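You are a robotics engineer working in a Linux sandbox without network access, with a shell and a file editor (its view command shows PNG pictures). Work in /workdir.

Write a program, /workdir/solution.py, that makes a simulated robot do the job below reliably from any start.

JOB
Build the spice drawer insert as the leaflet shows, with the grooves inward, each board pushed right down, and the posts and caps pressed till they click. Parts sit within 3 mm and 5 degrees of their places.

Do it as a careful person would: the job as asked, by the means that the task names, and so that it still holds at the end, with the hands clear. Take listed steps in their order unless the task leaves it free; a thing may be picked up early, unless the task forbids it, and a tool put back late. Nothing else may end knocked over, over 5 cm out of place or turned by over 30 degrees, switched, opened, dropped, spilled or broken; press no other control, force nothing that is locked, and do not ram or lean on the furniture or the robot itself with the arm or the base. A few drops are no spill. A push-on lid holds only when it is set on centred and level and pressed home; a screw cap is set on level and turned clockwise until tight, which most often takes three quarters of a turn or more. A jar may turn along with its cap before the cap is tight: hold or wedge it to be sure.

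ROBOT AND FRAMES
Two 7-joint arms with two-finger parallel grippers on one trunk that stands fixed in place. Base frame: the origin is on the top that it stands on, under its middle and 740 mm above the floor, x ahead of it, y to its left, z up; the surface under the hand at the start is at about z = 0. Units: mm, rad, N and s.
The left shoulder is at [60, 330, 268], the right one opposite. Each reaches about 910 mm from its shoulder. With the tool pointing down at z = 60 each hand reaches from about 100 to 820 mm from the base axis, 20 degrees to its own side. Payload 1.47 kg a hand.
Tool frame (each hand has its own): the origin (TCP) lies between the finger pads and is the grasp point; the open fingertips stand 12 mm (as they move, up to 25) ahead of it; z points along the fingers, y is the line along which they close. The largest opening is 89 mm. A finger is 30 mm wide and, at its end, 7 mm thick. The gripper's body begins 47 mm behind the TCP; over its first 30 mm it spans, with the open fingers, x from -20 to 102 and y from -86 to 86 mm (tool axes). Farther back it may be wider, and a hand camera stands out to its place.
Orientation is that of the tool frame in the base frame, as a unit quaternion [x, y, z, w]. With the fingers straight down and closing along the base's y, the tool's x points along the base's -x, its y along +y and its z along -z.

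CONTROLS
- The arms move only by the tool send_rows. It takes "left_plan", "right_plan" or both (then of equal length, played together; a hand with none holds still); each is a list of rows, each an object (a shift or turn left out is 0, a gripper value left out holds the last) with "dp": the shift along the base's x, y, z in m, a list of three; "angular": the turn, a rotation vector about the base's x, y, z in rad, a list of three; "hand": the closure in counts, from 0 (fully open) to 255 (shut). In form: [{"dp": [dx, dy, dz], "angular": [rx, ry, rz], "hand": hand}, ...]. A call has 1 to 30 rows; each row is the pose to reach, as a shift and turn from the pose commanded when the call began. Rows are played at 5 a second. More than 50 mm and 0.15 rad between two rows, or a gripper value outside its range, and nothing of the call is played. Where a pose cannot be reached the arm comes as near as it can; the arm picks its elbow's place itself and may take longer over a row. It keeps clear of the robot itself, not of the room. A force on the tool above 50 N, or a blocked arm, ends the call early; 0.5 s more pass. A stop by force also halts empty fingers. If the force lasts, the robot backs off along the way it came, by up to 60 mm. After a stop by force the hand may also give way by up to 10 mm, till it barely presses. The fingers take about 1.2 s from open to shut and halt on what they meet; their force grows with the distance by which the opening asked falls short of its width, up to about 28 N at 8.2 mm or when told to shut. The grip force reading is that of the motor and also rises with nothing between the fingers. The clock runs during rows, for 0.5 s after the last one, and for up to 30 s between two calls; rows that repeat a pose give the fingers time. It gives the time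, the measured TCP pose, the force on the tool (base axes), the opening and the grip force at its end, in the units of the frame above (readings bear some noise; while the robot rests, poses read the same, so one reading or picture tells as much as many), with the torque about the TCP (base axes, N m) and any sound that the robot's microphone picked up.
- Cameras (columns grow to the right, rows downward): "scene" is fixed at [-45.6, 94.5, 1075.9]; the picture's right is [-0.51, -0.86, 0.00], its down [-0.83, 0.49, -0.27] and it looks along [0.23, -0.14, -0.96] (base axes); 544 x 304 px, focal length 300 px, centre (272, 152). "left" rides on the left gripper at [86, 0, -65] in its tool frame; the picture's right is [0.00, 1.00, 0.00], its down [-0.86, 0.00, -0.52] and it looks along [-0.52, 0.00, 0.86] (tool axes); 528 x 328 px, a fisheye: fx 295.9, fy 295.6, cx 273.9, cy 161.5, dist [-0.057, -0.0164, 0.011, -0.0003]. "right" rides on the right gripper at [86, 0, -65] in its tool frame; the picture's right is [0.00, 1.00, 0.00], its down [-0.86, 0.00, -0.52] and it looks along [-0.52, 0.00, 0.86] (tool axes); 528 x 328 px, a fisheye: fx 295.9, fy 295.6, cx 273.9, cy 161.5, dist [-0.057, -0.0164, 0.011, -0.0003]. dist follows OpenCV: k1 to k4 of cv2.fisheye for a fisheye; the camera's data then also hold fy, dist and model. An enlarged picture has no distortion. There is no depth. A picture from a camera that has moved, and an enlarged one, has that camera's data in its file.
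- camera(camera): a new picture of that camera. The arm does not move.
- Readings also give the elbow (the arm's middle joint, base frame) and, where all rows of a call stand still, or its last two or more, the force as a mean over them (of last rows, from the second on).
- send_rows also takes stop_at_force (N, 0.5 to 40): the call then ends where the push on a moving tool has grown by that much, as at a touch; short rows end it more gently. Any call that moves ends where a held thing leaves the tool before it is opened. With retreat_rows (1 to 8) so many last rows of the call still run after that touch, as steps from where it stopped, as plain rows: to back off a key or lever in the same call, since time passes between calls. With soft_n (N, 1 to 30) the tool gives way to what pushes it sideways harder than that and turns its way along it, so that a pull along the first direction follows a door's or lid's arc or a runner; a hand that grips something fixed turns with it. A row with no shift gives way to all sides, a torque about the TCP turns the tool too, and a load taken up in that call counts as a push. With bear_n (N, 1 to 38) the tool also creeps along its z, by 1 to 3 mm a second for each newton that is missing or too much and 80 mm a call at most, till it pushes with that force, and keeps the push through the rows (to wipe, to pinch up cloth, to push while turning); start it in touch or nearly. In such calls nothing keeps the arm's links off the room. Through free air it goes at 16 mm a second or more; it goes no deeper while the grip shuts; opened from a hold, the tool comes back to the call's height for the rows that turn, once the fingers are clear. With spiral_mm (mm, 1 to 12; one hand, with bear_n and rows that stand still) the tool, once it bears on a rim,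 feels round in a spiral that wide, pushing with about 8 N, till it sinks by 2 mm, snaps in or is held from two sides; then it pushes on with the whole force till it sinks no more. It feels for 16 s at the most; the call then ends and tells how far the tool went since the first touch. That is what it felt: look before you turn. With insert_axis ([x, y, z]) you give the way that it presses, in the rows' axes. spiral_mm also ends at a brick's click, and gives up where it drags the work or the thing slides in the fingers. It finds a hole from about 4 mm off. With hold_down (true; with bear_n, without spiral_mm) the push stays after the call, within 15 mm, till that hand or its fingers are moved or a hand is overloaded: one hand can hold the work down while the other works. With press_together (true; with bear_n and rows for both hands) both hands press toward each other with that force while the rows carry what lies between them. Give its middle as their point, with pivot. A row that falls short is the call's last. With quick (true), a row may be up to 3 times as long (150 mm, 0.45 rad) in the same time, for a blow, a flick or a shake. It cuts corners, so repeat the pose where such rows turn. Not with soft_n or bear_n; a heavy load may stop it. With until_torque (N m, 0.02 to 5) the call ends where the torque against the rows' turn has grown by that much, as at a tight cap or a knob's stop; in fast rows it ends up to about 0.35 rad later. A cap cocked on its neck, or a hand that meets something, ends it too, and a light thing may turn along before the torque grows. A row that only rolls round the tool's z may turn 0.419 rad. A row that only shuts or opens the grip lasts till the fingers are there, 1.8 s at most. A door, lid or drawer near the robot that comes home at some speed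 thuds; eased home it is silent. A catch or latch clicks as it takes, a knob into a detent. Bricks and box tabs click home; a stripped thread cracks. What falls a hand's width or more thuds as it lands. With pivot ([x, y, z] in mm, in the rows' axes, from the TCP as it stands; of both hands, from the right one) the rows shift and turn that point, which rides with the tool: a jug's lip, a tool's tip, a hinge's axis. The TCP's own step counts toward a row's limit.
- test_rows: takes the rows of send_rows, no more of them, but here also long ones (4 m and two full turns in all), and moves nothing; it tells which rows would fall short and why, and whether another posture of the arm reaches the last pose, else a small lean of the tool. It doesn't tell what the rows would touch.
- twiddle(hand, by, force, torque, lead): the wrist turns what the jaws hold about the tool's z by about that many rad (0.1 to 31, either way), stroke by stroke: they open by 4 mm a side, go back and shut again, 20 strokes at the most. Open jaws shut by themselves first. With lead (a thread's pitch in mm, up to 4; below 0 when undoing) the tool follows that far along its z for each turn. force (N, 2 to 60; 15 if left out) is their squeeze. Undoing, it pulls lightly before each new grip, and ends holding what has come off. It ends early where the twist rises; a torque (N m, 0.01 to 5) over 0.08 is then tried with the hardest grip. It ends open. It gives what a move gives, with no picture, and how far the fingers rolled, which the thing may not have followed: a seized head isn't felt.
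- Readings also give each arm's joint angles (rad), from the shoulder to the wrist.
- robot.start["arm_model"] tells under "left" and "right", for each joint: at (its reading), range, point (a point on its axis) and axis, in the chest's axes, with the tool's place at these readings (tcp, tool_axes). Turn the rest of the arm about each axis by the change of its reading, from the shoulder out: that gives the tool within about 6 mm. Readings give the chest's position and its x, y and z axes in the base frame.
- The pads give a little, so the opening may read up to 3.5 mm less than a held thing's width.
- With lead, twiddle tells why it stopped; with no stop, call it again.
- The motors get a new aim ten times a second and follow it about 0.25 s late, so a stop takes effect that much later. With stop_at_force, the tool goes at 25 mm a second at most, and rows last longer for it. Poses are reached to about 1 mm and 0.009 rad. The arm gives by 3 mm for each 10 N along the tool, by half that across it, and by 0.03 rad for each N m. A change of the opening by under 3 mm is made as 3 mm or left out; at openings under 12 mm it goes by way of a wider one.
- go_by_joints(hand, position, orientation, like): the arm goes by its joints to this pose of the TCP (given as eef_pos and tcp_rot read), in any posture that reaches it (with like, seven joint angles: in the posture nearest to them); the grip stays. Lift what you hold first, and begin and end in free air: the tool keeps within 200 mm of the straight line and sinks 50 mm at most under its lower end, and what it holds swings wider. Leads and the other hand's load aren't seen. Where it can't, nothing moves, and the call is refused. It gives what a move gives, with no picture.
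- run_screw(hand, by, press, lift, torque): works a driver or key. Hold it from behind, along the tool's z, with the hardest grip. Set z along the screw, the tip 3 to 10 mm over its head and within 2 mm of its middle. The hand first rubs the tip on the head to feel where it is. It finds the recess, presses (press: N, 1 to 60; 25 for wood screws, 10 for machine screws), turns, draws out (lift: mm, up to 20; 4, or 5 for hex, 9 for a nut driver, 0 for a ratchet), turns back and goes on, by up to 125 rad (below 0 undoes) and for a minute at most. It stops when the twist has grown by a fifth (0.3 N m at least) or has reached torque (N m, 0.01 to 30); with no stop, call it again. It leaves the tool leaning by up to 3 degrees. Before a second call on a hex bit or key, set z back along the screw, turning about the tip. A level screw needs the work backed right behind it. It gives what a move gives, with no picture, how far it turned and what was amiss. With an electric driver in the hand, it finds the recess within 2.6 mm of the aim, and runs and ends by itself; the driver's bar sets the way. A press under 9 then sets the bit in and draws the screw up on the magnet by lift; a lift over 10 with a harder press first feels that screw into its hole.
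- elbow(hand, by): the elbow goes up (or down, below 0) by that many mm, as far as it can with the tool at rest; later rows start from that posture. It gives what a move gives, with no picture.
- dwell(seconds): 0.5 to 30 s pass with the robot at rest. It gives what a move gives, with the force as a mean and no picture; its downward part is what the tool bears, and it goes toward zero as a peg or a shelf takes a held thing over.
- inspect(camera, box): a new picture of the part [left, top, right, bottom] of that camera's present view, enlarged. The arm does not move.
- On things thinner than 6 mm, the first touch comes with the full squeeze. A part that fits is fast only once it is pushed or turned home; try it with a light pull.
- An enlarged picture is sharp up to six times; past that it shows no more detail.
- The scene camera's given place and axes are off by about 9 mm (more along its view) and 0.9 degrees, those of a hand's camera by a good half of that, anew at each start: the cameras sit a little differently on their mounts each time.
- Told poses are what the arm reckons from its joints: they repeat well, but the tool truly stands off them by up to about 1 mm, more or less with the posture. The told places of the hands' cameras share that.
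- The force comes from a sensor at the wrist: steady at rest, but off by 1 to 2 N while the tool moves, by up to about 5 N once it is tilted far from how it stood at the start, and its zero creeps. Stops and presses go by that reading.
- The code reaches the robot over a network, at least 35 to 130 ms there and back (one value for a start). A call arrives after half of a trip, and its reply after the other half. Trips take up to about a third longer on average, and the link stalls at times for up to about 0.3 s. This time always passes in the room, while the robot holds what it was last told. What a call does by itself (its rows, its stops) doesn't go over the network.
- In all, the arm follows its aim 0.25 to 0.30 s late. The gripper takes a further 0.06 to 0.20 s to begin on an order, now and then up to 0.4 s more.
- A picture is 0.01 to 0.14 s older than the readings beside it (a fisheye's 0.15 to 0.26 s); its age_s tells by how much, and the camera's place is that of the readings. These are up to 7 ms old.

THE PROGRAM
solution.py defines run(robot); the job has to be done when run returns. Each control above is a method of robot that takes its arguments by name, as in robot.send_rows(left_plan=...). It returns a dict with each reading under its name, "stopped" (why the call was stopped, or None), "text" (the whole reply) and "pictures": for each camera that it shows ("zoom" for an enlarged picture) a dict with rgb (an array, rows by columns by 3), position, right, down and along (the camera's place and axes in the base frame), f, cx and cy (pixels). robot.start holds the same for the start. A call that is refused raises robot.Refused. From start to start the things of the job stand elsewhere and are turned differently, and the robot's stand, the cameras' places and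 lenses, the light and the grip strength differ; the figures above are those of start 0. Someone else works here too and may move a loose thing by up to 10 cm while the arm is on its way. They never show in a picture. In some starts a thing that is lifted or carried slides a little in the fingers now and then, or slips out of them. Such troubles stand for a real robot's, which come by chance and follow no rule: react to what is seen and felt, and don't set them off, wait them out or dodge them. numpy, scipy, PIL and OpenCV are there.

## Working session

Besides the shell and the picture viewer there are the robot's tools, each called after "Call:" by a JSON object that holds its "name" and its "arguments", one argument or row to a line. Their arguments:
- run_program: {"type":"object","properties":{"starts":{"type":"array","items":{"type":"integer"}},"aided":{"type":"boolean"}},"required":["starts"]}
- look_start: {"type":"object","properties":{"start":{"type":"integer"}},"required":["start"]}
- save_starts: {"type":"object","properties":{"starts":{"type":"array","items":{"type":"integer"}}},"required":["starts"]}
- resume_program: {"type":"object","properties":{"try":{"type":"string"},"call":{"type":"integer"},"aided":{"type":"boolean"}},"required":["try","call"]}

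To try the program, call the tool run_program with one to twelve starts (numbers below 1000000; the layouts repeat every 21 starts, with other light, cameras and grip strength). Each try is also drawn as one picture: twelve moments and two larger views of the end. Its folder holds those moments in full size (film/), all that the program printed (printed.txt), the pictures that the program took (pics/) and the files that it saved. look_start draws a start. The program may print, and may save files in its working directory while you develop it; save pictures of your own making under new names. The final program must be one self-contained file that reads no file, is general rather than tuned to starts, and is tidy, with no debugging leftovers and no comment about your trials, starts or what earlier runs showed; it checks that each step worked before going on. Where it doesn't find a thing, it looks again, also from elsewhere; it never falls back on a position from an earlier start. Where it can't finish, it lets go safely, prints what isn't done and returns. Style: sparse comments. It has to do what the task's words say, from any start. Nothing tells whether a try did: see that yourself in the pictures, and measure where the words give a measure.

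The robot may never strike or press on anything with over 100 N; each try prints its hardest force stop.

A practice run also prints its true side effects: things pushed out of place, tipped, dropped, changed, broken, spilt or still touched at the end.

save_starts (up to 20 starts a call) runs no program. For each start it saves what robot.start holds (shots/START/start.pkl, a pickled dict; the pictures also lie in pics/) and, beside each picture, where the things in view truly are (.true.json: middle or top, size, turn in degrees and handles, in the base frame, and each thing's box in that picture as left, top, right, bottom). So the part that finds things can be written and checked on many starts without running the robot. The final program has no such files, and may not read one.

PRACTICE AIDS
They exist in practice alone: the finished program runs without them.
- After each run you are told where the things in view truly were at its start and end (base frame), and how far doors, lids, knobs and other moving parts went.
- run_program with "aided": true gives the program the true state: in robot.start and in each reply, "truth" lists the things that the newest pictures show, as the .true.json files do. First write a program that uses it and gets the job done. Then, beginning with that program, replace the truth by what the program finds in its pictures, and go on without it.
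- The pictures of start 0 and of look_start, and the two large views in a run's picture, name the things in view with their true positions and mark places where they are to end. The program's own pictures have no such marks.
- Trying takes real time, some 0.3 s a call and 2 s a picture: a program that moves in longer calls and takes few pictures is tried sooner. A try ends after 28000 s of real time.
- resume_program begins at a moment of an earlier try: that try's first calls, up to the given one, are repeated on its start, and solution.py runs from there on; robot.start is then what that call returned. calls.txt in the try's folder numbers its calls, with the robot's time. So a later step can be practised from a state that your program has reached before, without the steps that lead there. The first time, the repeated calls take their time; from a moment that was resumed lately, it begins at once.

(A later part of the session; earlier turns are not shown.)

```bash
cd /workdir && wc -l src/*.py && cat mk.sh lg.sh && cat src/a_core.py src/b_see.py
```

```text
  190 src/a_core.py
  257 src/b_see.py
  188 src/c_parts.py
  164 src/d_arm.py
   84 src/e_room.py
  431 src/f_job.py
 1314 total
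#!/bin/bash
cd /workdir; cat src/[a-z]*.py $@ exp/devwrap.py > solution.py; python -m py_compile solution.py; wc -l solution.py
#!/bin/bash
# lg.sh run [grep -v pattern]
for d in /workdir/runs/$1*/; do echo "== $(basename $d)"; grep -E '^[0-9]+ [0-9]+s' $d/log.txt | grep -vE "${2:-XXXX}" | grep -v 'as far as the arm can: row 1$' | sed -E 's/array//g; s/ +/ /g' | cut -c1-200; done
"""Builds the spice drawer insert: posts, sides, dividers and caps, in the leaflet's order."""
import collections
import functools
import itertools

import cv2
import numpy as np
from scipy.ndimage import gaussian_filter1d
from scipy.spatial.transform import Rotation

DOWN = np.diag([-1.0, 1.0, -1.0])
LENS = np.array([[0.0, -0.8561, -0.5168, 86.2], [1.0, 0.0, 0.0, 0.0],
                 [0.0, -0.5168, 0.8561, -64.6], [0.0, 0.0, 0.0, 1.0]])
MOUNT_PRIOR = (0.5, 0.5, 0.5, 0.25, 0.25, 0.25)
TIP = 25.3


class Trouble(Exception):
    """A step did not go as planned."""


class Lost(Trouble):
    """A part is not where it was last seen."""


class Slipped(Lost):
    """The held part has left the fingers."""


# ---------------------------------------------------------------- geometry

def rot(axis, deg):
    return Rotation.from_euler(axis, deg, degrees=True).as_matrix()


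def frame(p=(0, 0, 0), R=None):
    T = np.eye(4)
    T[:3, 3] = p
    if R is not None:
        T[:3, :3] = R
    return T


def flat(x, y, yaw=0.0, z=0.0):
    return frame((x, y, z), rot('z', yaw))


def inv(T):
    return frame(-T[:3, :3].T @ T[:3, 3], T[:3, :3].T)


def apply(T, P):
    return np.asarray(P, float) @ T[:3, :3].T + T[:3, 3]


def moved(T, dx=0.0, dy=0.0, dz=0.0):
    return frame((dx, dy, dz)) @ T


def at_height(T, z):
    return moved(T, dz=z - T[2, 3])


def twist(v):
    """Frame from a shift in mm and a rotation vector in mrad."""
    return frame(v[:3], Rotation.from_rotvec(np.asarray(v[3:6]) / 1000).as_matrix())


def gap(A, B):
    """Shift and rotation vector that take A to B."""
    return B[:3, 3] - A[:3, 3], Rotation.from_matrix(B[:3, :3] @ A[:3, :3].T).as_rotvec()


def near(A, B, mm, deg):
    d, w = gap(A, B)
    return norm(d) <= mm and norm(w) <= np.radians(deg)


def blend(A, B, t):
    d, w = gap(A, B)
    return frame(A[:3, 3] + t * d, Rotation.from_rotvec(t * w).as_matrix() @ A[:3, :3])


def nudged(T, v):
    """T shifted by v[:3] and turned about its own origin by the rotation vector v[3:]."""
    return frame(T[:3, 3] + v[:3], Rotation.from_rotvec(v[3:]).as_matrix() @ T[:3, :3])


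def fill(path, step, turn):
    """Poses along a path, after its first one, at most a step and a turn apart."""
    poses = []
    for A, B in zip(path, path[1:]):
        d, w = gap(A, B)
        n = int(np.ceil(max(norm(d) / step, norm(w) / turn) - 1e-6))
        poses += [blend(A, B, k / n) for k in range(1, n + 1)]
    return poses


def norm(v):
    return np.linalg.norm(v, axis=-1)


def wrap(deg, period=360.0):
    return (deg + period / 2) % period - period / 2


def yaw_of(T):
    return np.degrees(np.arctan2(T[1, 0], T[0, 0]))


def wrist(yaw, lean=0.0):
    """Tool axes; a positive lean raises the camera's side."""
    return rot('z', yaw) @ rot('y', lean) @ DOWN


def wrist_angles(T):
    """Yaw and lean of a tool whose jaws close level."""
    yaw = np.degrees(np.arctan2(-T[0, 1], T[1, 1]))
    z = rot('z', -yaw) @ T[:3, 2]
    return yaw, np.degrees(np.arctan2(-z[0], -z[2]))


def eye_pose(eye, yaw, lean):
    R = wrist(yaw, lean)
    return frame(np.asarray(eye, float) - R @ LENS[:3, 3], R)


def view_pose(point, dist, yaw, lean, above=6.0):
    """Tool pose from which the point shows a little above the picture's middle."""
    R = wrist(yaw, lean)
    a = np.radians(above)
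    return frame(np.asarray(point, float) - R @ apply(LENS, (0, -dist * np.sin(a), dist * np.cos(a))), R)


def box(lo, hi):
    lo, hi = np.array(lo, float), np.array(hi, float)
    return frame((lo + hi) / 2), np.abs(hi - lo) / 2


def posed(T, boxes):
    return [(T @ B, half) for B, half in boxes]


def skin(boxes, step):
    """Points on the faces of the boxes."""
    points = []
    for T, half in boxes:
        P = np.stack(np.meshgrid(*(np.linspace(-h, h, int(2 * h / step) + 2) for h in half)), -1).reshape(-1, 3)
        points.append(apply(T, P[(np.abs(P) > half - 1e-6).any(1)]))
    return np.concatenate(points)


def hidden(eye, P, boxes, grow=0.0):
    """Which points lie behind one of the boxes as seen from the eye."""
    out = np.zeros(P.shape[:-1], bool)
    for T, half in boxes:
        o = (eye - T[:3, 3]) @ T[:3, :3]
        d = (P - eye) @ T[:3, :3]
        d = np.where(np.abs(d) < 1e-9, 1e-9, d)
        a, b = (-half - grow - o) / d, (half + grow - o) / d
        near, far = np.minimum(a, b).max(-1), np.maximum(a, b).min(-1)
        out |= (near < far) & (far > 0) & (near < 1)
    return out


def tip_reach(width):
    return float(np.interp(width, [0, 25, 47, 68, 89], [24.6, TIP, 23.6, 19.2, 12.3]))


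def finger_boxes(width):
    tip, y, boxes = tip_reach(width), width / 2, []
    for s in (1, -1):
        boxes += [box((-16.5, s * y, tip - 42), (16.5, s * (y + 7), tip)),
                  box((-8, s * y, tip - 42), (8, s * (y + 13), tip - 11)),
                  box((-17, s * y, tip - 62), (17, s * (y + 19), tip - 36)),
                  box((-17, s * y, tip - 95), (17, s * min(y + 53, 87), tip - 58))]
    return boxes


@functools.lru_cache
def hand_points(width):
    """Points on the fingers, the gripper, its camera and the wrist."""
    body = [box((-30, -56, -62), (30, 56, -35)), box((-41, -56, -152), (41, 56, -60)), box((-60, -25, -118), (-30, 25, -73)),
            box((38, -30, -125), (116, 30, -62)), box((60, -30, -62), (104, 30, -44))]
    return np.r_[skin(finger_boxes(width), 7), skin(body, 10), skin([box((-46, -46, -292), (46, 46, -150))], 16)]


RING = np.array([rot('z', a) @ ((76, 0, -247) + rot('y', b) @ (52, 0, 0)) for a in range(0, 360, 8) for b in range(0, 360, 20)])


# ---------------------------------------------------------------- pictures

class Camera:
    """What is learnt about a hand camera: how it sits on its mount and how it shows the table's colour."""

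    def __init__(self):
        self.mount = np.zeros(6)
        self.table = None


class View:
    """A hand camera's picture, with the tool pose that it was taken from."""

    def __init__(self, pic, camera, width):
        self.rgb = np.asarray(pic['rgb'], np.float32)
        u, _, v = np.linalg.svd(np.array([pic['right'], pic['down'], pic['along']], float).T)
        self.told = frame(pic['position'], u @ v)
        self.tool = self.told @ inv(LENS)
        self.dist = pic.get('dist') if pic.get('model') == 'fisheye' else None
        self.f = np.array([pic['f'], pic.get('fy') or pic['f']], float)
        self.c = np.array([pic['cx'], pic['cy']], float) - (0.0 if self.dist is None else 0.45)
        self.size = np.array(self.rgb.shape[1::-1])
        self.blockers = posed(self.tool, finger_boxes(width))
        self.camera, self.maps = camera, {}
        if camera.table is None:
            camera.table = self.table_colour()

    @property
    def cam(self):
        return self.told @ twist(self.camera.mount)

    @property
    def eye(self):
        return self.cam[:3, 3]

    def px(self, P, cam=None):
        cam = self.cam if cam is None else cam
        q = (np.asarray(P, float) - cam[:3, 3]) @ cam[:3, :3]
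        if self.dist is None:
            return self.c + self.f * q[..., :2] / np.maximum(q[..., 2:], 1e-3)
        r = np.maximum(np.hypot(q[..., 0], q[..., 1]), 1e-9)
        a = np.minimum(np.arctan2(r, q[..., 2]), 1.5)
        k, a2 = self.dist, a * a
        a = a * (1 + a2 * (k[0] + a2 * (k[1] + a2 * (k[2] + a2 * k[3]))))
        return self.c + self.f * q[..., :2] * (a / r)[..., None]

    def inside(self, uv, margin=1.0):
        ok = ((uv >= margin) & (uv <= self.size - 1 - margin)).all(-1)
        return ok if self.dist is None else ok & (norm(uv - self.c) < 285 - margin)

    def shows(self, P, margin=1.0, grow=2.0):
        P = np.asarray(P, float)
        return self.inside(self.px(P), margin) & ~hidden(self.eye, P, self.blockers, grow)

    def sample(self, image, uv):
        shape = uv.shape[:-1]
        uv = uv.reshape(-1, 2).astype(np.float32)
        n = len(uv)
        uv = np.concatenate([uv, np.zeros((1024 - n % 1024, 2), np.float32)]).reshape(-1, 1024, 2)
        out = cv2.remap(image, uv, None, cv2.INTER_LINEAR, borderMode=cv2.BORDER_REPLICATE)
        return out.reshape((-1,) + image.shape[2:])[:n].reshape(shape + image.shape[2:])

    def mean(self, kind, P):
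        """The mean of a map over those of the points that show."""
        P = np.asarray(P, float).reshape(-1, 3)
        P = P[self.shows(P)]
        return float(self.sample(self[kind], self.px(P)).mean()) if len(P) else np.nan

    def table_colour(self):
        P = grid((0, 600, -700, 380), 8.0, 0.0)
        c = np.log(self.sample(cv2.blur(self.rgb, (3, 3)), self.px(P))[self.shows(P)] + 2)
        c = c[c[:, 1] > np.percentile(c[:, 1], 25)]
        red = c[:, 0] - c[:, 1]
        return np.exp(np.median(c[np.abs(red - np.percentile(red, 15)) < 0.06], 0)).astype(np.float32)

    def __getitem__(self, kind):
        """A map of the picture, with the colours taken relative to the table's."""
        if not self.maps:
            rel = (self.rgb + 2) / self.camera.table
            r, g, b = np.log(cv2.GaussianBlur(rel, (0, 0), 0.7 if self.dist is not None else 1.5)).transpose(2, 0, 1)
            wood, grey = ramp(r - b, 0.14, 0.32), ramp((r + b) / 2 - g, 0.05, 0.14)
            table = (1 - wood) * (1 - grey)
            level = np.median(g[table > 0.8]) if (table > 0.8).mean() > 0.05 else 0.0
            dark, redness = ramp(level - g, 0.35, 0.7), r - g - 0.2 * (g - level)
            r, g, b = (rel / np.exp(level)).transpose(2, 0, 1)
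            self.maps = dict(wood=wood, table=table, metal=grey * (1 - wood) * (1 - dark), black=grey * (1 - wood) * dark,
                             bright=0.55 * r + 0.35 * g + 0.1 * b, timber=r - 0.75 * b, steel=3 * (b - 0.85 * g),
                             shade=-(r + g + b) / 3, pale=wood * (1 - dark), redness=redness)
        return np.ascontiguousarray(self.maps[kind], np.float32)


def ramp(x, lo, hi):
    return np.clip((x - lo) / (hi - lo), 0, 1)


def grid(area, res, z):
    x, y = np.meshgrid(np.arange(area[0], area[1], res), np.arange(area[2], area[3], res))
    return np.stack([x, y, np.full_like(x, z)], -1)


def around(T, r):
    return T[0, 3] - r, T[0, 3] + r, T[1, 3] - r, T[1, 3] + r


def rect(a, b, x=0.0, y=0.0):
    return np.array([(x - a, y - b), (x + a, y - b), (x + a, y + b), (x - a, y + b)], float)


def disc(r, n=24):
    a = np.arange(n) * 2 * np.pi / n
    return r * np.c_[np.cos(a), np.sin(a)]


def stencil(polygons, yaw, res, half):
    size = 2 * half + 1
    fine = np.zeros((4 * size, 4 * size), np.uint8)
    for p in polygons:
        uv = 4 * (p @ rot('z', yaw)[:2, :2].T / res + half) + 1.5
        cv2.fillPoly(fine, [np.round(16 * uv).astype(np.int32)], 255, shift=4)
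    return cv2.resize(fine, (size, size), interpolation=cv2.INTER_AREA).astype(np.float32) / 255


def match(image, seen, P, cores, rims, yaws, apart, count=1):
    """Places on a level grid where the image is high within all cores and low in all rims, as (score, pose)."""
    res = P[0, 1, 0] - P[0, 0, 0]
    half = int(max(norm(p).max() for p in cores + rims) / res) + 1
    seen = seen.astype(np.float32)
    best, turn = np.full(seen.shape, -1.0), np.zeros(seen.shape)

    def mean(kernel, unseen):
        weight = cv2.filter2D(seen, -1, kernel / kernel.sum(), borderType=cv2.BORDER_CONSTANT)
        total = cv2.filter2D(image * seen, -1, kernel / kernel.sum(), borderType=cv2.BORDER_CONSTANT)
        return np.where(weight > 0.5, total / np.maximum(weight, 0.5), unseen)

    for yaw in yaws:
        outside = 1 - stencil(cores, yaw, res, half)
        score = (np.min([mean(stencil([p], yaw, res, half), -9) for p in cores], 0)
                 - np.max([mean(stencil([p], yaw, res, half) * outside, 9) for p in rims], 0))
        turn, best = np.where(score > best, yaw, turn), np.maximum(score, best)
    found = []
    for _ in range(count):
        k = np.unravel_index(best.argmax(), best.shape)
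        if best[k] > 0:
            found.append((float(best[k]), flat(P[k][0], P[k][1], turn[k], P[k][2])))
        best[norm(P[..., :2] - P[k][:2]) < apart] = -1
    return found


def scan(view, kind, area, res, z, *args):
    P = grid(area, res, z)
    return match(view.sample(view[kind], view.px(P)), view.shows(P), P, *args)


class Outline:
    """Points on a thing's edges, with the edge's direction and the side on which the picture is higher."""

    def __init__(self, kind):
        self.kind = kind
        self.P, self.along, self.high = np.zeros((3, 0, 3))

    def line(self, a, b, high, step, trim=0.0):
        a, b = np.array(a, float), np.array(b, float)
        length = norm(b - a)
        n = max(1, round((length - 2 * trim) / step))
        t = trim + (np.arange(n) + 0.5) * (length - 2 * trim) / n
        along = np.tile((b - a) / length, (n, 1))
        self.P = np.r_[self.P, a + t[:, None] * along]
        self.along, self.high = np.r_[self.along, along], np.r_[self.high, np.tile(high, (n, 1))]
        return self

    def loop(self, polygon, z, step, sign=1, trim=0.0, skip=()):
        """The edges of a level, anticlockwise polygon; the picture is higher inside it if the sign is positive."""
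        for k, (a, b) in enumerate(zip(polygon, np.roll(polygon, -1, 0))):
            if k not in skip:
                self.line((*a, z), (*b, z), sign * np.array([a[1] - b[1], b[0] - a[0], 0]) / norm(b - a), step, trim)
        return self


def silhouette(kind, corners, eye):
    """The outline of a convex body as seen from the eye; the picture is higher inside it."""
    middle = corners.mean(0)
    axes = np.linalg.svd((middle - eye)[None])[2]
    q = (corners - eye) @ axes.T
    rim = corners[cv2.convexHull((q[:, 1:] / q[:, :1]).astype(np.float32), returnPoints=False)[:, 0]]
    outline = Outline(kind)
    for a, b in zip(rim, np.roll(rim, -1, 0)):
        n = np.cross(b - a, a - eye)
        outline.line(a, b, n * np.sign(n @ (middle - a)) / norm(n), 1.5)
    return outline


def find_edges(view, outline, T, reach, blockers=()):
    """Looks for each edge point within reach (mm) of its expected place.

    Gives the points tried, which of them were found, where in the picture, the normals there and pixels per mm.
    """
    P = apply(T, outline.P)
    uv = view.px(P)
    tried = np.flatnonzero(view.shows(P, 4, 1.0) & ~hidden(view.eye, P, blockers, 0.8))
    P, uv = P[tried], uv[tried]
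    t = view.px(P + 0.1 * outline.along[tried] @ T[:3, :3].T) - uv
    t /= norm(t)[:, None] + 1e-9
    n = np.c_[-t[:, 1], t[:, 0]]
    scale = ((view.px(P + 0.1 * outline.high[tried] @ T[:3, :3].T) - uv) * n).sum(1) / 0.1
    n, scale = n * np.sign(scale)[:, None], np.abs(scale)
    radius = np.clip(reach * scale, 1.5, 45)
    s = np.arange(-radius.max(initial=2) - 4, radius.max(initial=2) + 4, 0.5)
    xy = uv[:, None, None] + s[:, None, None] * n[:, None, None] + np.arange(-2.0, 3)[:, None] * t[:, None, None]
    slope = 2 * gaussian_filter1d(view.sample(view[outline.kind], xy).mean(2), 2 if view.dist is not None else 3, 1, order=1)
    near = np.abs(s) <= radius[:, None]
    peak = (slope >= np.roll(slope, 1, 1)) & (slope >= np.roll(slope, -1, 1)) & near
    k = (peak * np.sqrt(np.maximum(slope, 0)) * (1 - 0.5 * (s / radius[:, None]) ** 2)).argmax(1).clip(1, len(s) - 2)
    i = np.arange(len(k))
    a, b, c = slope[i, k - 1], slope[i, k], slope[i, k + 1]
    at = uv + n * (s[k] + 0.25 * np.clip((a - c) / np.minimum(a - 2 * b + c, -1e-9), -1, 1))[:, None]
    return tried, peak[i, k] & (b > 0.012) & view.inside(at, 2), at, n, scale


def fit(views, outline, T, free, reaches, blockers=(), camera=None):
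    """Moves a thing (and the mount of a camera, if given) until its edges meet those in the pictures.

    The free motions are indices into its own shift and turn. Gives the pose and the share of edge points that agree.
    """
    free, share = list(free), 0.0
    for reach in reaches:
        seen = [(view, *find_edges(view, outline, T, reach, blockers)) for view in views]
        if sum(ok.sum() for _, _, ok, *_ in seen) < 8:
            return T, 0.0

        def placed(x):
            v = np.zeros(6)
            v[free] = x[:len(free)]
            return T @ twist(v)

        def misses(x):
            out, Q = [], apply(placed(x), outline.P)
            for view, tried, ok, at, n, scale in seen:
                cam = view.told @ twist(x[-6:]) if camera else view.cam
                miss = ((view.px(Q[tried[ok]], cam) - at[ok]) * n[ok]).sum(1)
                out.append(miss / np.maximum(0.25 * reach * scale[ok], 0.4))
            return np.concatenate(out)

        x = np.r_[np.zeros(len(free)), camera.mount if camera else []]
        prior = np.r_[np.where(np.array(free) < 3, 0.02, 0.002), MOUNT_PRIOR if camera else []] ** 2
        miss = misses(x)
        J = np.stack([(misses(x + step) - miss) / 0.01 for step in 0.01 * np.eye(len(x))], 1)
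        for k in range(8):
            Jw = J / (1 + (miss / max(1, 4 - k)) ** 2)[:, None]
            x = x - np.linalg.solve(Jw.T @ J + np.diag(prior), Jw.T @ miss + prior * x)
            miss = misses(x)
        T = placed(x)
        if camera:
            camera.mount = x[-6:]
        share = (np.abs(miss) < 2).sum() / sum(len(tried) for _, tried, *_ in seen)
    return T, share
```

```bash
cd /workdir && cat src/c_parts.py
```

```text
# ---------------------------------------------------------------- the parts

LEVEL = (0, 1, 5)
SOCKETS = np.array([(135, 95), (-135, 95), (-135, -95), (135, -95)], float)
BASE_TOP = 12.0
BASE_BODY = [box((-150, -110, -BASE_TOP), (150, 110, 0))]

BASE_EDGES = Outline('bright').loop(rect(150, 110), 0, 5, trim=2).loop(rect(128, 88), 0.3, 5, -1, trim=2)
for corner in SOCKETS:
    BASE_EDGES.loop(rect(6.4, 6.4, *corner), 0, 2.2, -1, trim=2)

Grasp = collections.namedtuple('Grasp', 'cost pose opening')


def spot_base(view):
    found = scan(view, 'pale', (-60, 700, -560, 200), 5.0, BASE_TOP, [rect(150, 110)], [rect(168, 128)], range(0, 180, 3), 100)
    return found[0][1] if found and found[0][0] > 0.45 else None


def pinch(point, yaw, lean):
    """The tool pose that has the middle of the pads at the point."""
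    R = wrist(yaw, lean)
    return frame(point - 12 * R[:, 2], R)


def low_pinch(x, yaw, lean):
    """The tool pose that takes a low thing at x with the pads' ends, just clear of what it lies on."""
    R = wrist(yaw, lean)
    T = frame((x, 0, 0) - R @ (-9 * np.clip(lean / 30, -1, 1), 0, TIP - 7), R)
    return moved(T, dz=1.5 - apply(T, (-16 * np.sign(lean), 0, TIP))[2])


class Thing:
    def __init__(self, kind, pose):
        self.kind, self.pose = kind, pose


class Board:
    """A kind of board. Its frame lies in the middle of the top edge, with x along it and y out of the grooved face."""

    def __init__(self, name, length, thick, height, holds, grooves=(), slots=()):
        self.name, self.length, self.width, self.height, self.grooves = name, length, thick, height, grooves
        a, b = length / 2, thick / 2
        self.body = [box((-a, -b, -height), (a, b, 0))]
        self.turns = [flat(0, 0, yaw) for yaw in ((0,) if grooves else (0, 180))]
        self.grasps = [Grasp(cost + abs(lean) / 5, flat(0, 0, yaw) @ pinch((-x, 0, -10), 0, lean), thick + 16)
                       for cost, x in holds for lean in (0, 15, -15, 30) for yaw in ((0, 180) if grooves else (0,))]
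        self.map = 'bright' if grooves else 'timber'
        self.plain = Outline(self.map).loop(rect(a, b), 0, 4, trim=1, skip=(1, 3)).loop(rect(a, b), 0, 0.5, trim=1, skip=(0, 2))
        self.edges = Outline(self.map)
        ends = [-a] + [x + s * 4.5 for x in slots for s in (-1, 1)] + [a]
        for x0, x1 in zip(ends[::2], ends[1::2]):
            top = rect((x1 - x0) / 2, b, (x0 + x1) / 2)
            self.edges.loop(top, 0, 0.6, trim=1, skip=(0, 2)).loop(top, 0, 2.5, trim=1, skip=(1, 2, 3) if grooves else (1, 3))
        if grooves:
            ends = [-a] + [x + s * 4.5 for x in grooves for s in (-1, 1)] + [a]
            for x0, x1 in zip(ends[::2], ends[1::2]):
                self.edges.line((x0, b, 0), (x1, b, 0), (0, -1, 0), 2.5, 1)
            for x in grooves:
                self.edges.loop(rect(4.5, 1.5, x, b - 1.5), 0, 0.4, -1, trim=0.7, skip=(2,))

    def spot(self, view, area, yaws, count):
        a, b = self.length / 2, self.width / 2
        cores = [rect(a / 3, b, x) for x in (-a / 1.5, 0, a / 1.5)]
        rims = [rect(a, 1.5, 0, s * (b + 3)) for s in (1, -1)]
        rims += [rect(4, b, s * (a + x), 0) for s in (1, -1) for x in (5, 18)]
        line = grid((-a, a, 0, 1), 4.0, 0.0)
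        return [(score, self, T) for score, T in scan(view, self.map, area, 2.0, self.height, cores, rims, yaws, 20, count)
                if score > (0.2 if self.grooves else 0.09) and view.mean('wood', apply(T, line)) > 0.3
                and (view.mean('redness', apply(T, line)) < 0.37) == bool(self.grooves)]

    def measure(self, view, T):
        """The pose of the upright board, turned so that its grooves fit, or None."""
        T, _ = fit([view], self.plain, T, LEVEL, (4, 2, 1.2))
        if self.grooves:
            notches = 0.0
            for x, s in itertools.product(self.grooves, (1, -1)):
                notch = grid((x - 1.5, x + 1.6, s * 2.7 - 0.5, s * 2.7 + 0.6), 0.5, 0.0)
                before, at, after = (view.mean('bright', apply(T, notch + (dx, 0, 0))) for dx in (-9, 0, 9))
                notches += s * np.nan_to_num(before + after - 2 * at)
            if abs(notches) < 0.5:
                return None
            T = T @ flat(0, 0, 0 if notches > 0 else 180)
        T, share = fit([view], self.edges, T, LEVEL, (1.5, 1))
        return T if share > 0.6 else None


LONG_SIDE = Board('long side', 256, 8, 55, ((0, 0), (2, 25), (2, -40)), grooves=(-65, 0, 65))
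SHORT_SIDE = Board('short side', 176, 8, 55, ((0, 12), (2, 35), (3, -20)), grooves=(-31, 31))
LONG_DIVIDER = Board('long divider', 266, 5, 50, ((0, 0), (2, 25)), slots=(-65, 0, 65))
SHORT_DIVIDER = Board('short divider', 186, 5, 50, ((0, 8),))
BOARDS = LONG_SIDE, SHORT_SIDE, LONG_DIVIDER, SHORT_DIVIDER


def spot_boards(view, area):
    """The upright boards within the area."""
    P = grid(area, 2.0, 52.0)
    image = view.sample(view['timber'], view.px(P))
    image = cv2.morphologyEx(cv2.GaussianBlur(image, (0, 0), 0.7), cv2.MORPH_TOPHAT, np.ones((6, 6)))
    weight = cv2.erode(view.shows(P).astype(np.uint8), np.ones((7, 7))) * view.sample(view['wood'], view.px(P))
    slope = (cv2.Scharr(image, -1, 1, 0) + 1j * cv2.Scharr(image, -1, 0, 1)) * weight
    yaw = np.degrees(np.angle((slope ** 2).sum())) / 2 + 90
    found = []
    for _, kind, T in sorted((c for kind in BOARDS for c in kind.spot(view, area, yaw + np.arange(-2, 3), 6)), key=lambda c: -c[0]):
        offsets = [apply(inv(other.pose), T[:3, 3]) for other in found]
        if not any(abs(x) < 170 and abs(y) < 22 for x, y, _ in offsets):
            T = kind.measure(view, T)
            if T is not None:
                found.append(Thing(kind, T))
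    return found


class Small:
    """A post or a cap in one of its attitudes. Its frame lies under its middle, on what it rests on."""

    def spot(self, view, area, floor=0.0, count=6, res=2.0, yaws=None):
        found = scan(view, self.map, area, res, floor + self.top, self.cores, self.rims, yaws or self.yaws, self.apart, count)
        return [(score, at_height(T, floor)) for score, T in found if score > self.least]

    def corners(self, T, grow):
        return apply(T, skin([(B, half + grow) for B, half in self.body], 100))


class Standing(Small):
    """A post on its tenon."""
    name, map, width, top, apart, least = 'post', 'metal', 22, 66, 25, 0.45
    body = [box((-11, -11, 11), (11, 11, 66)), box((-6, -6, 0), (6, 6, 11)), box((-4, -4, 66), (4, 4, 74))]
    cores = [rect(4, 4)] + [rect(2.5, 2.5, x, y) for x in (8, -8) for y in (8, -8)]
    rims = [rect(2, 13, x, 0) for x in (16, -16)] + [rect(13, 2, 0, y) for y in (16, -16)]
    yaws = range(0, 90, 10)
    turns = [flat(0, 0, yaw) for yaw in range(0, 360, 90)]
    grasps = [Grasp(abs(lean) / 12, pinch((0, 0, 50), 0, lean), 38) for lean in (0, 15, -15, 30, -30, 45)]
    edges = Outline('steel')
    for x, y in rect(7.85, 7.85):
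        edges.loop(rect(2.9, 2.9, x, y), 66, 0.5, trim=1)

    def measure(self, view, T):
        T, share = fit([view], self.edges, T, LEVEL, (2.5, 1.5, 0.8, 0.6), posed(T, self.body[2:]))
        return T if share > 0.5 else None


class Lying(Small):
    """A post on its side, with x toward its stud."""
    name, map, width, top, apart, least = 'post', 'metal', 22, 20, 30, 0.6
    body = [box((-26, -11, 0), (29, 11, 22)), box((-37, -6, 5), (37, 6, 17))]
    cores = [rect(14, 10, x) for x in (-14, 14)]
    rims = [rect(30, 3, 0, y) for y in (22, -22)] + [rect(3, 14, x, 0) for x in (47, -47)]
    yaws = range(0, 180, 10)
    turns = [np.eye(4)]
    upright = frame((11, 0, 37), rot('y', -90))
    grasps = [Grasp(cost + extra, low_pinch(12, yaw, lean), opening) for extra, opening in ((0, 42), (2, 32))
              for cost, yaw, lean in ((0, 180, -30), (1, 180, -22), (3, 180, -14), (1, 0, 52), (2, 0, 60), (2, 0, 45))]
    grasps += [Grasp(abs(lean) / 12 + extra, low_pinch(0, yaw, lean), opening) for extra, opening in ((1, 42), (3, 32))
               for yaw, lean in ((0, 0), (180, 0), (0, 25), (180, 25), (180, 50), (0, -15), (0, -30))]
    edges = Outline('steel').loop(rect(5.5, 5.6, -31.5), 16.8, 0.5, trim=1, skip=(1,))
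    for y in (7.85, -7.85):
        edges.loop(rect(27.4, 2.9, 1.5, y), 22, 0.5, trim=1, skip=(0, 2))
        edges.line((-25, np.sign(y) * 10.75, 22), (28, np.sign(y) * 10.75, 22), (0, -np.sign(y), 0), 2.5)

    def spot(self, view, *args):
        tenon = grid((-36, -29.9, -5, 5.1), 1.0, 14.0)
        return [(score, max((T, T @ flat(0, 0, 180)), key=lambda Q: np.nan_to_num(view.mean('steel', apply(Q, tenon)))))
                for score, T in super().spot(view, *args)]

    def measure(self, view, T):
        rails = [box((-24.5, -9, 0), (27.5, 9, 20))]
        fits = [fit([view], self.edges, Q, LEVEL, (4, 2.5, 1.5, 0.8, 0.6), posed(Q, rails)) for Q in (T, T @ flat(0, 0, 180))]
        (_, worse), (T, share) = sorted(fits, key=lambda f: f[1])
        return T if share > max(0.6, worse + 0.08) else None


class Cap(Small):
    name, map, width, top, apart, least = 'cap', 'black', 27, 11, 25, 0.5
    body = [box((-13, -13, 0), (13, 13, 15))]
    cores, rims, yaws = [disc(11)], [disc(22)], (0,)
    turns = [flat(0, 0, yaw) for yaw in range(0, 360, 15)]
    grasps = [Grasp(abs(lean) / 12 + extra, low_pinch(0, 0, lean), opening)
              for extra, opening in ((0, 43), (2, 35)) for lean in (0, 15, -15, 30, -30, 45)]
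    shape = np.concatenate([np.c_[disc(r, 48), np.full(48, z)] for r, z in ((13.5, 0), (13.5, 11), (10.5, 15))])

    def measure(self, view, T):
        T, share = fit([view], silhouette('shade', self.shape, apply(inv(T), view.eye)), T, (0, 1), (4, 2.5, 1.5, 0.8))
        return T if share > 0.6 else None


STANDING, LYING, CAP = Standing(), Lying(), Cap()
```

```bash
cd /workdir && cat src/d_arm.py src/e_room.py
```

```text
# ---------------------------------------------------------------- arms

class Arm:
    """One arm: keeps track of the commanded pose and turns paths into rows."""

    def __init__(self, robot, name):
        self.robot, self.name = robot, name
        self.side = 1 if name == 'left' else -1
        self.shoulder = np.add(robot.start['chest position'], robot.start['arm_model'][name]['point'][0])
        self.camera = Camera()
        self.offset, self.looks = np.zeros(6), 0
        self.tare = np.zeros(3)
        self.load, self.parked = None, False
        self.read(robot.start)
        self.aim = self.pose

    def read(self, reply):
        key = self.name + '_'
        self.reading = frame(reply[key + 'eef_pos'], Rotation.from_quat(reply[key + 'tcp_rot']).as_matrix())
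        self.pose = nudged(self.reading, self.offset)
        self.force = np.array(reply[key + 'ft_force'], float) - self.tare
        self.torque = np.array(reply[key + 'wrist_torque'], float)
        self.width = float(reply[key + 'grip_width'])
        self.joints = np.array(reply[key + 'joint angles'], float)
        self.elbow = np.array(reply[key + 'elbow'], float)
        self.text = reply['text']
        self.resting = False

    def rows(self, poses, hand=None):
        rows = []
        for T in poses:
            d, w = gap(self.aim, T)
            rows.append({'dp': (d / 1000).tolist(), 'angular': w.tolist()})
            if hand is not None:
                rows[-1]['hand'] = round(float(np.clip((88.7 - hand) / 0.3495, 0, 255)))
        return {self.name + '_plan': rows}

    def send(self, poses, hand=None, **options):
        """Plays one call; returns whether it ended at a touch that was asked for."""
        try:
            reply = self.robot.send_rows(**self.rows(poses, hand), **options)
        except self.robot.Refused as why:
            raise Trouble(f'a move was refused: {why}') from None
        self.read(reply)
        stop = reply['stopped'] or ''
        short = 'out of reach' in self.text
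        self.aim = self.pose if stop or short or 'bear_n' in options else poses[-1]
        if 'left the tool' in stop:
            raise Slipped('the part slipped out of the fingers')
        if short:
            raise Trouble(f'the {self.name} arm fell short')
        if stop and 'as much as was asked' not in stop and not options.get('spiral_mm'):
            raise Trouble(stop)
        return bool(stop)

    def follow(self, path, step=36.0, turn=0.14, hand=None, **options):
        """Moves along straight lines through the poses; True where a touch ended it."""
        poses = fill([self.aim] + list(path), step, turn) or [self.aim]
        for chunk in np.array_split(np.arange(len(poses)), -(-len(poses) // 22)):
            if self.send([poses[k] for k in chunk], hand, **options):
                return True
        d, w = gap(self.aim, self.pose)
        if norm(self.force) < 3:
            self.aim = blend(self.aim, self.pose, 1.0 if norm(d) > 2.5 or norm(w) > 0.02 else 0.25)
        return False

    def reaches(self, path, hand=None):
        """True if the arm can follow the path, False if it cannot take its last pose at all, else None."""
        try:
            text = self.robot.test_rows(**self.rows(path, hand))['text']
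        except self.robot.Refused:
            return None
        return True if 'every row is in reach' in text else False if 'no clear posture' in text else None

    def points(self, T, opening):
        """Points on the hand and on the ring where the forearm may end, which lies on the shoulder's side."""
        inward = np.cross(np.cross((0, 0, 1), apply(T, (0, 0, -247)) - self.shoulder), T[:3, 2]) @ T[:3, :3]
        return apply(T, np.r_[hand_points(round(opening)), RING[RING[:, :2] @ inward[:2] > -10 * norm(inward)]])

    def open_to(self, width):
        self.send([self.aim], hand=width)

    def shut(self):
        self.send([self.aim], hand=-1)

    def jump(self, T, like):
        """Goes by the joints to a pose in free air, in the posture nearest to the given one."""
        try:
            reply = self.robot.go_by_joints(hand=self.name, position=T[:3, 3].tolist(), like=list(like),
                                            orientation=Rotation.from_matrix(T[:3, :3]).as_quat().tolist())
        except self.robot.Refused:
            return False
        self.read(reply)
        self.aim = self.pose
        return not reply['stopped']

    def rest(self):
        if not self.resting:
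            self.read(self.robot.dwell(seconds=0.5))
            self.resting = True

    def look(self):
        """A picture at rest; it also ties the arm's readings to the frame in which the cameras are told."""
        self.rest()
        view = View(self.robot.camera(camera=self.name)['pictures'][self.name], self.camera, self.width)
        self.looks += 1
        change = (np.concatenate(gap(self.reading, view.tool)) - self.offset) / min(self.looks, 6)
        self.offset = self.offset + change
        self.pose, self.aim = view.tool, nudged(self.aim, change)
        return view

    def zoom(self, view, P, margin=8):
        """An enlarged picture of the part of the view that holds the points, or None."""
        uv = view.px(P)
        uv = uv[view.inside(uv, -margin)]
        if not len(uv):
            return None
        half = min(max(np.ptp(uv, axis=0).max() / 2 + margin, 36), 160)
        mid = np.clip((uv.min(0) + uv.max(0)) / 2, half, view.size - 1 - half)
        reply = self.robot.inspect(camera=self.name, box=[int(v) for v in (*(mid - half), *(mid + half))])
        return View(reply['pictures']['zoom'], self.camera, self.width)

    def bearing(self, T):
        """How far the wrist is turned from where the camera faces the shoulder, which is the end of its range."""
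        x, y = T[:2, 3] - self.shoulder[:2]
        return (wrist_angles(T)[0] - np.degrees(np.arctan2(y, x))) % 360

    def swing(self, A, B, delay=0.0):
        """Poses from A to B that keep off the arm's column and turn the wrist the way that its range allows.

        The delay is the share of the way, at each end, on which the tool doesn't turn.
        """
        (yaw0, lean0), (yaw1, lean1) = wrist_angles(A), wrist_angles(B)
        (x0, y0), (x1, y1) = A[:2, 3] - self.shoulder[:2], B[:2, 3] - self.shoulder[:2]
        turn = self.bearing(B) - self.bearing(A) + wrap(np.degrees(np.arctan2(y1, x1) - np.arctan2(y0, x0)))
        n = int(max(max(abs(turn), abs(lean1 - lean0)) / 7 / (1 - 2 * delay), norm(B[:3, 3] - A[:3, 3]) / 30)) + 1
        poses = []
        for t in np.arange(1, n) / n:
            s = np.clip((t - delay) / (1 - 2 * delay), 0, 1)
            T = frame(blend(A, B, t)[:3, 3], wrist(yaw0 + s * turn, lean0 + s * (lean1 - lean0)))
            poses.append(self.outward(T, min(250, self.radius(A) + 10 * n * t, self.radius(B) + 10 * n * (1 - t))))
        return [A] + poses + [B]

    def radius(self, T):
        """How far the nearer of fingertips and wrist is from the column."""
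        return norm(apply(T, ((0, 0, TIP), (0, 0, -247)))[:, :2] - self.shoulder[:2]).min()

    def outward(self, T, radius):
        out = apply(T, (0, 0, -100))[:2] - self.shoulder[:2]
        return moved(T, *(out / norm(out) * max(0, radius - self.radius(T))))

    def strain(self, T):
        """A cost for how awkward the pose is; infinite where it is plainly out of reach."""
        out = apply(T, (0, 0, -247)) - self.shoulder
        twisted = abs(self.bearing(T) - 180)
        if norm(out) > 725 or norm(out[:2]) < 130 or twisted > 168:
            return np.inf
        return 0.5 * (twisted / 90) ** 3 + max(0, norm(out) - 620) / 25 + max(0, 260 - norm(out[:2])) / 40

    def lift_elbow(self):
        if self.elbow[2] < 400:
            self.read(self.robot.elbow(hand=self.name, by=300))


# ---------------------------------------------------------------- room to move

ROOM = (-320, 960, -1000, 800)
TABLE = (-70, 650, -770, 405)
POLE, WALL, TALL = (-15, 0), -790.0, 900.0
MARGINS = (2, 6, 12)


def floor_map(views, kind, P):
    """The highest value that any of the views shows at each point, and which points show at all."""
    values = np.array([np.where(view.shows(P, 3), view.sample(view[kind], view.px(P)), -1) for view in views]).max(0)
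    return np.maximum(values, 0).astype(np.float32), values >= 0


def within(T, P, a, b):
    q = apply(inv(T), P)
    return (np.abs(q[..., 0]) < a) & (np.abs(q[..., 1]) < b)


def spot_leaflet(views, base):
    """The frame in the middle of the foot of the leaflet's stand, with x pointing behind it, or None."""
    T = None
    for res, yaws in ((6.0, np.arange(-60, 61, 4)), (3.0, np.arange(-3, 3.5, 0.75))):
        P = grid((0, 800, -800, 440) if T is None else around(T, 260), res, 2.0)
        table, seen = floor_map(views, 'table', P)
        seen &= ~within(base, P, 156, 116) & (np.abs(P[..., 0] - 300) < 350)
        cores = [rect(res, 70, res, y) for y in (-140, 0, 140)] + [rect(25, 200, 25)]
        rims = [rect(1.5 * res, 210, -1.5 * res)] + [rect(20, res, 20, s * (210 + res)) for s in (1, -1)]
        found = match(1 - table, seen, P, cores, rims, yaws + (0 if T is None else yaw_of(T)), 50)
        if not found:
            return T
        T = found[0][1]
    return T


def ground_heights(arms, views=(), base=None):
    """Heights of the wall, the robot's feet and, as far as the views show them, the racks and the leaflet's stand."""
    P = grid(ROOM, 2.0, 0.0)
    heights = np.zeros(P.shape[:2], np.float32)
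    if views:
        Q = grid(TABLE, 4.0, 5.0) + (1, 1, 0)
        racks = (floor_map(views, 'table', Q)[0] < 0.5) & (floor_map(views, 'wood', Q)[0] > 0.5) & ~within(base, Q, 156, 116)
        racks = cv2.morphologyEx(racks.repeat(2, 0).repeat(2, 1).astype(np.uint8), cv2.MORPH_OPEN, np.ones((3, 3)))
        heights[(TABLE[2] - ROOM[2]) // 2:, (TABLE[0] - ROOM[0]) // 2:][:racks.shape[0], :racks.shape[1]] = 20 * racks
        leaflet = spot_leaflet(views, base)
        if leaflet is not None:
            under = within(leaflet @ frame((97, 0, 0)), P, 99, 214)
            heights[under] = np.clip(12 + 1.75 * apply(inv(leaflet), P[under])[:, 0], 10, 268)
    for arm in arms:
        heights[norm(P[..., :2] - arm.shoulder[:2]) < 63] = 180
    heights[(norm(P[..., :2] - POLE) < 52) | (P[..., 1] < WALL)] = TALL
    return heights


class Relief:
    """The heights of all that stands on the table, widened by each of the margins."""

    def __init__(self, ground, boxes):
        tops = np.zeros_like(ground)
        for P in sorted((skin([b], 1000) for b in boxes), key=lambda P: P[:, 2].max()):
            hull = cv2.convexHull(np.round(8 * (P[:, :2] - ROOM[::2])).astype(np.int32))
            cv2.fillConvexPoly(tops, hull, P[:, 2].max(), shift=4)
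        heights = np.maximum(ground, tops)
        self.maps = {m: cv2.dilate(heights, cv2.getStructuringElement(cv2.MORPH_ELLIPSE, (m + 1, m + 1))) for m in MARGINS}

    def depth(self, P, margin):
        """How far the points would have to rise to be clear."""
        heights = self.maps[margin]
        k = np.clip(np.round((P[:, :2] - ROOM[::2]) / 2).astype(int), 0, np.array(heights.shape[::-1]) - 1)
        return float((heights[k[:, 1], k[:, 0]] - P[:, 2]).max())

    def crowding(self, P):
        """A cost for how tight the place of the points is; infinite where they don't fit."""
        return next((cost for margin, cost in zip(MARGINS[::-1], (0, 0.5, 3)) if self.depth(P, margin) < -0.5), np.inf)

    def over(self, poses, points):
        """The poses, raised so that the points of each pass over all that lies between, or None."""
        depths = np.array([[self.depth(P, margin) for margin in (12, 2)] for P in points])
        z = [T[2, 3] for T in poses] + np.maximum(np.where(depths[:, 0] < 300, *depths.T) + 15, 0)
        z = np.maximum(z, np.maximum(np.r_[z[1:], 0], np.r_[0, z[:-1]]) - 10)
        z = np.minimum(np.maximum.accumulate(z), np.maximum.accumulate(z[::-1])[::-1])
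        return [at_height(T, height) for T, height in zip(poses, z)] + poses[-1:] if z.max() < 480 else None
```

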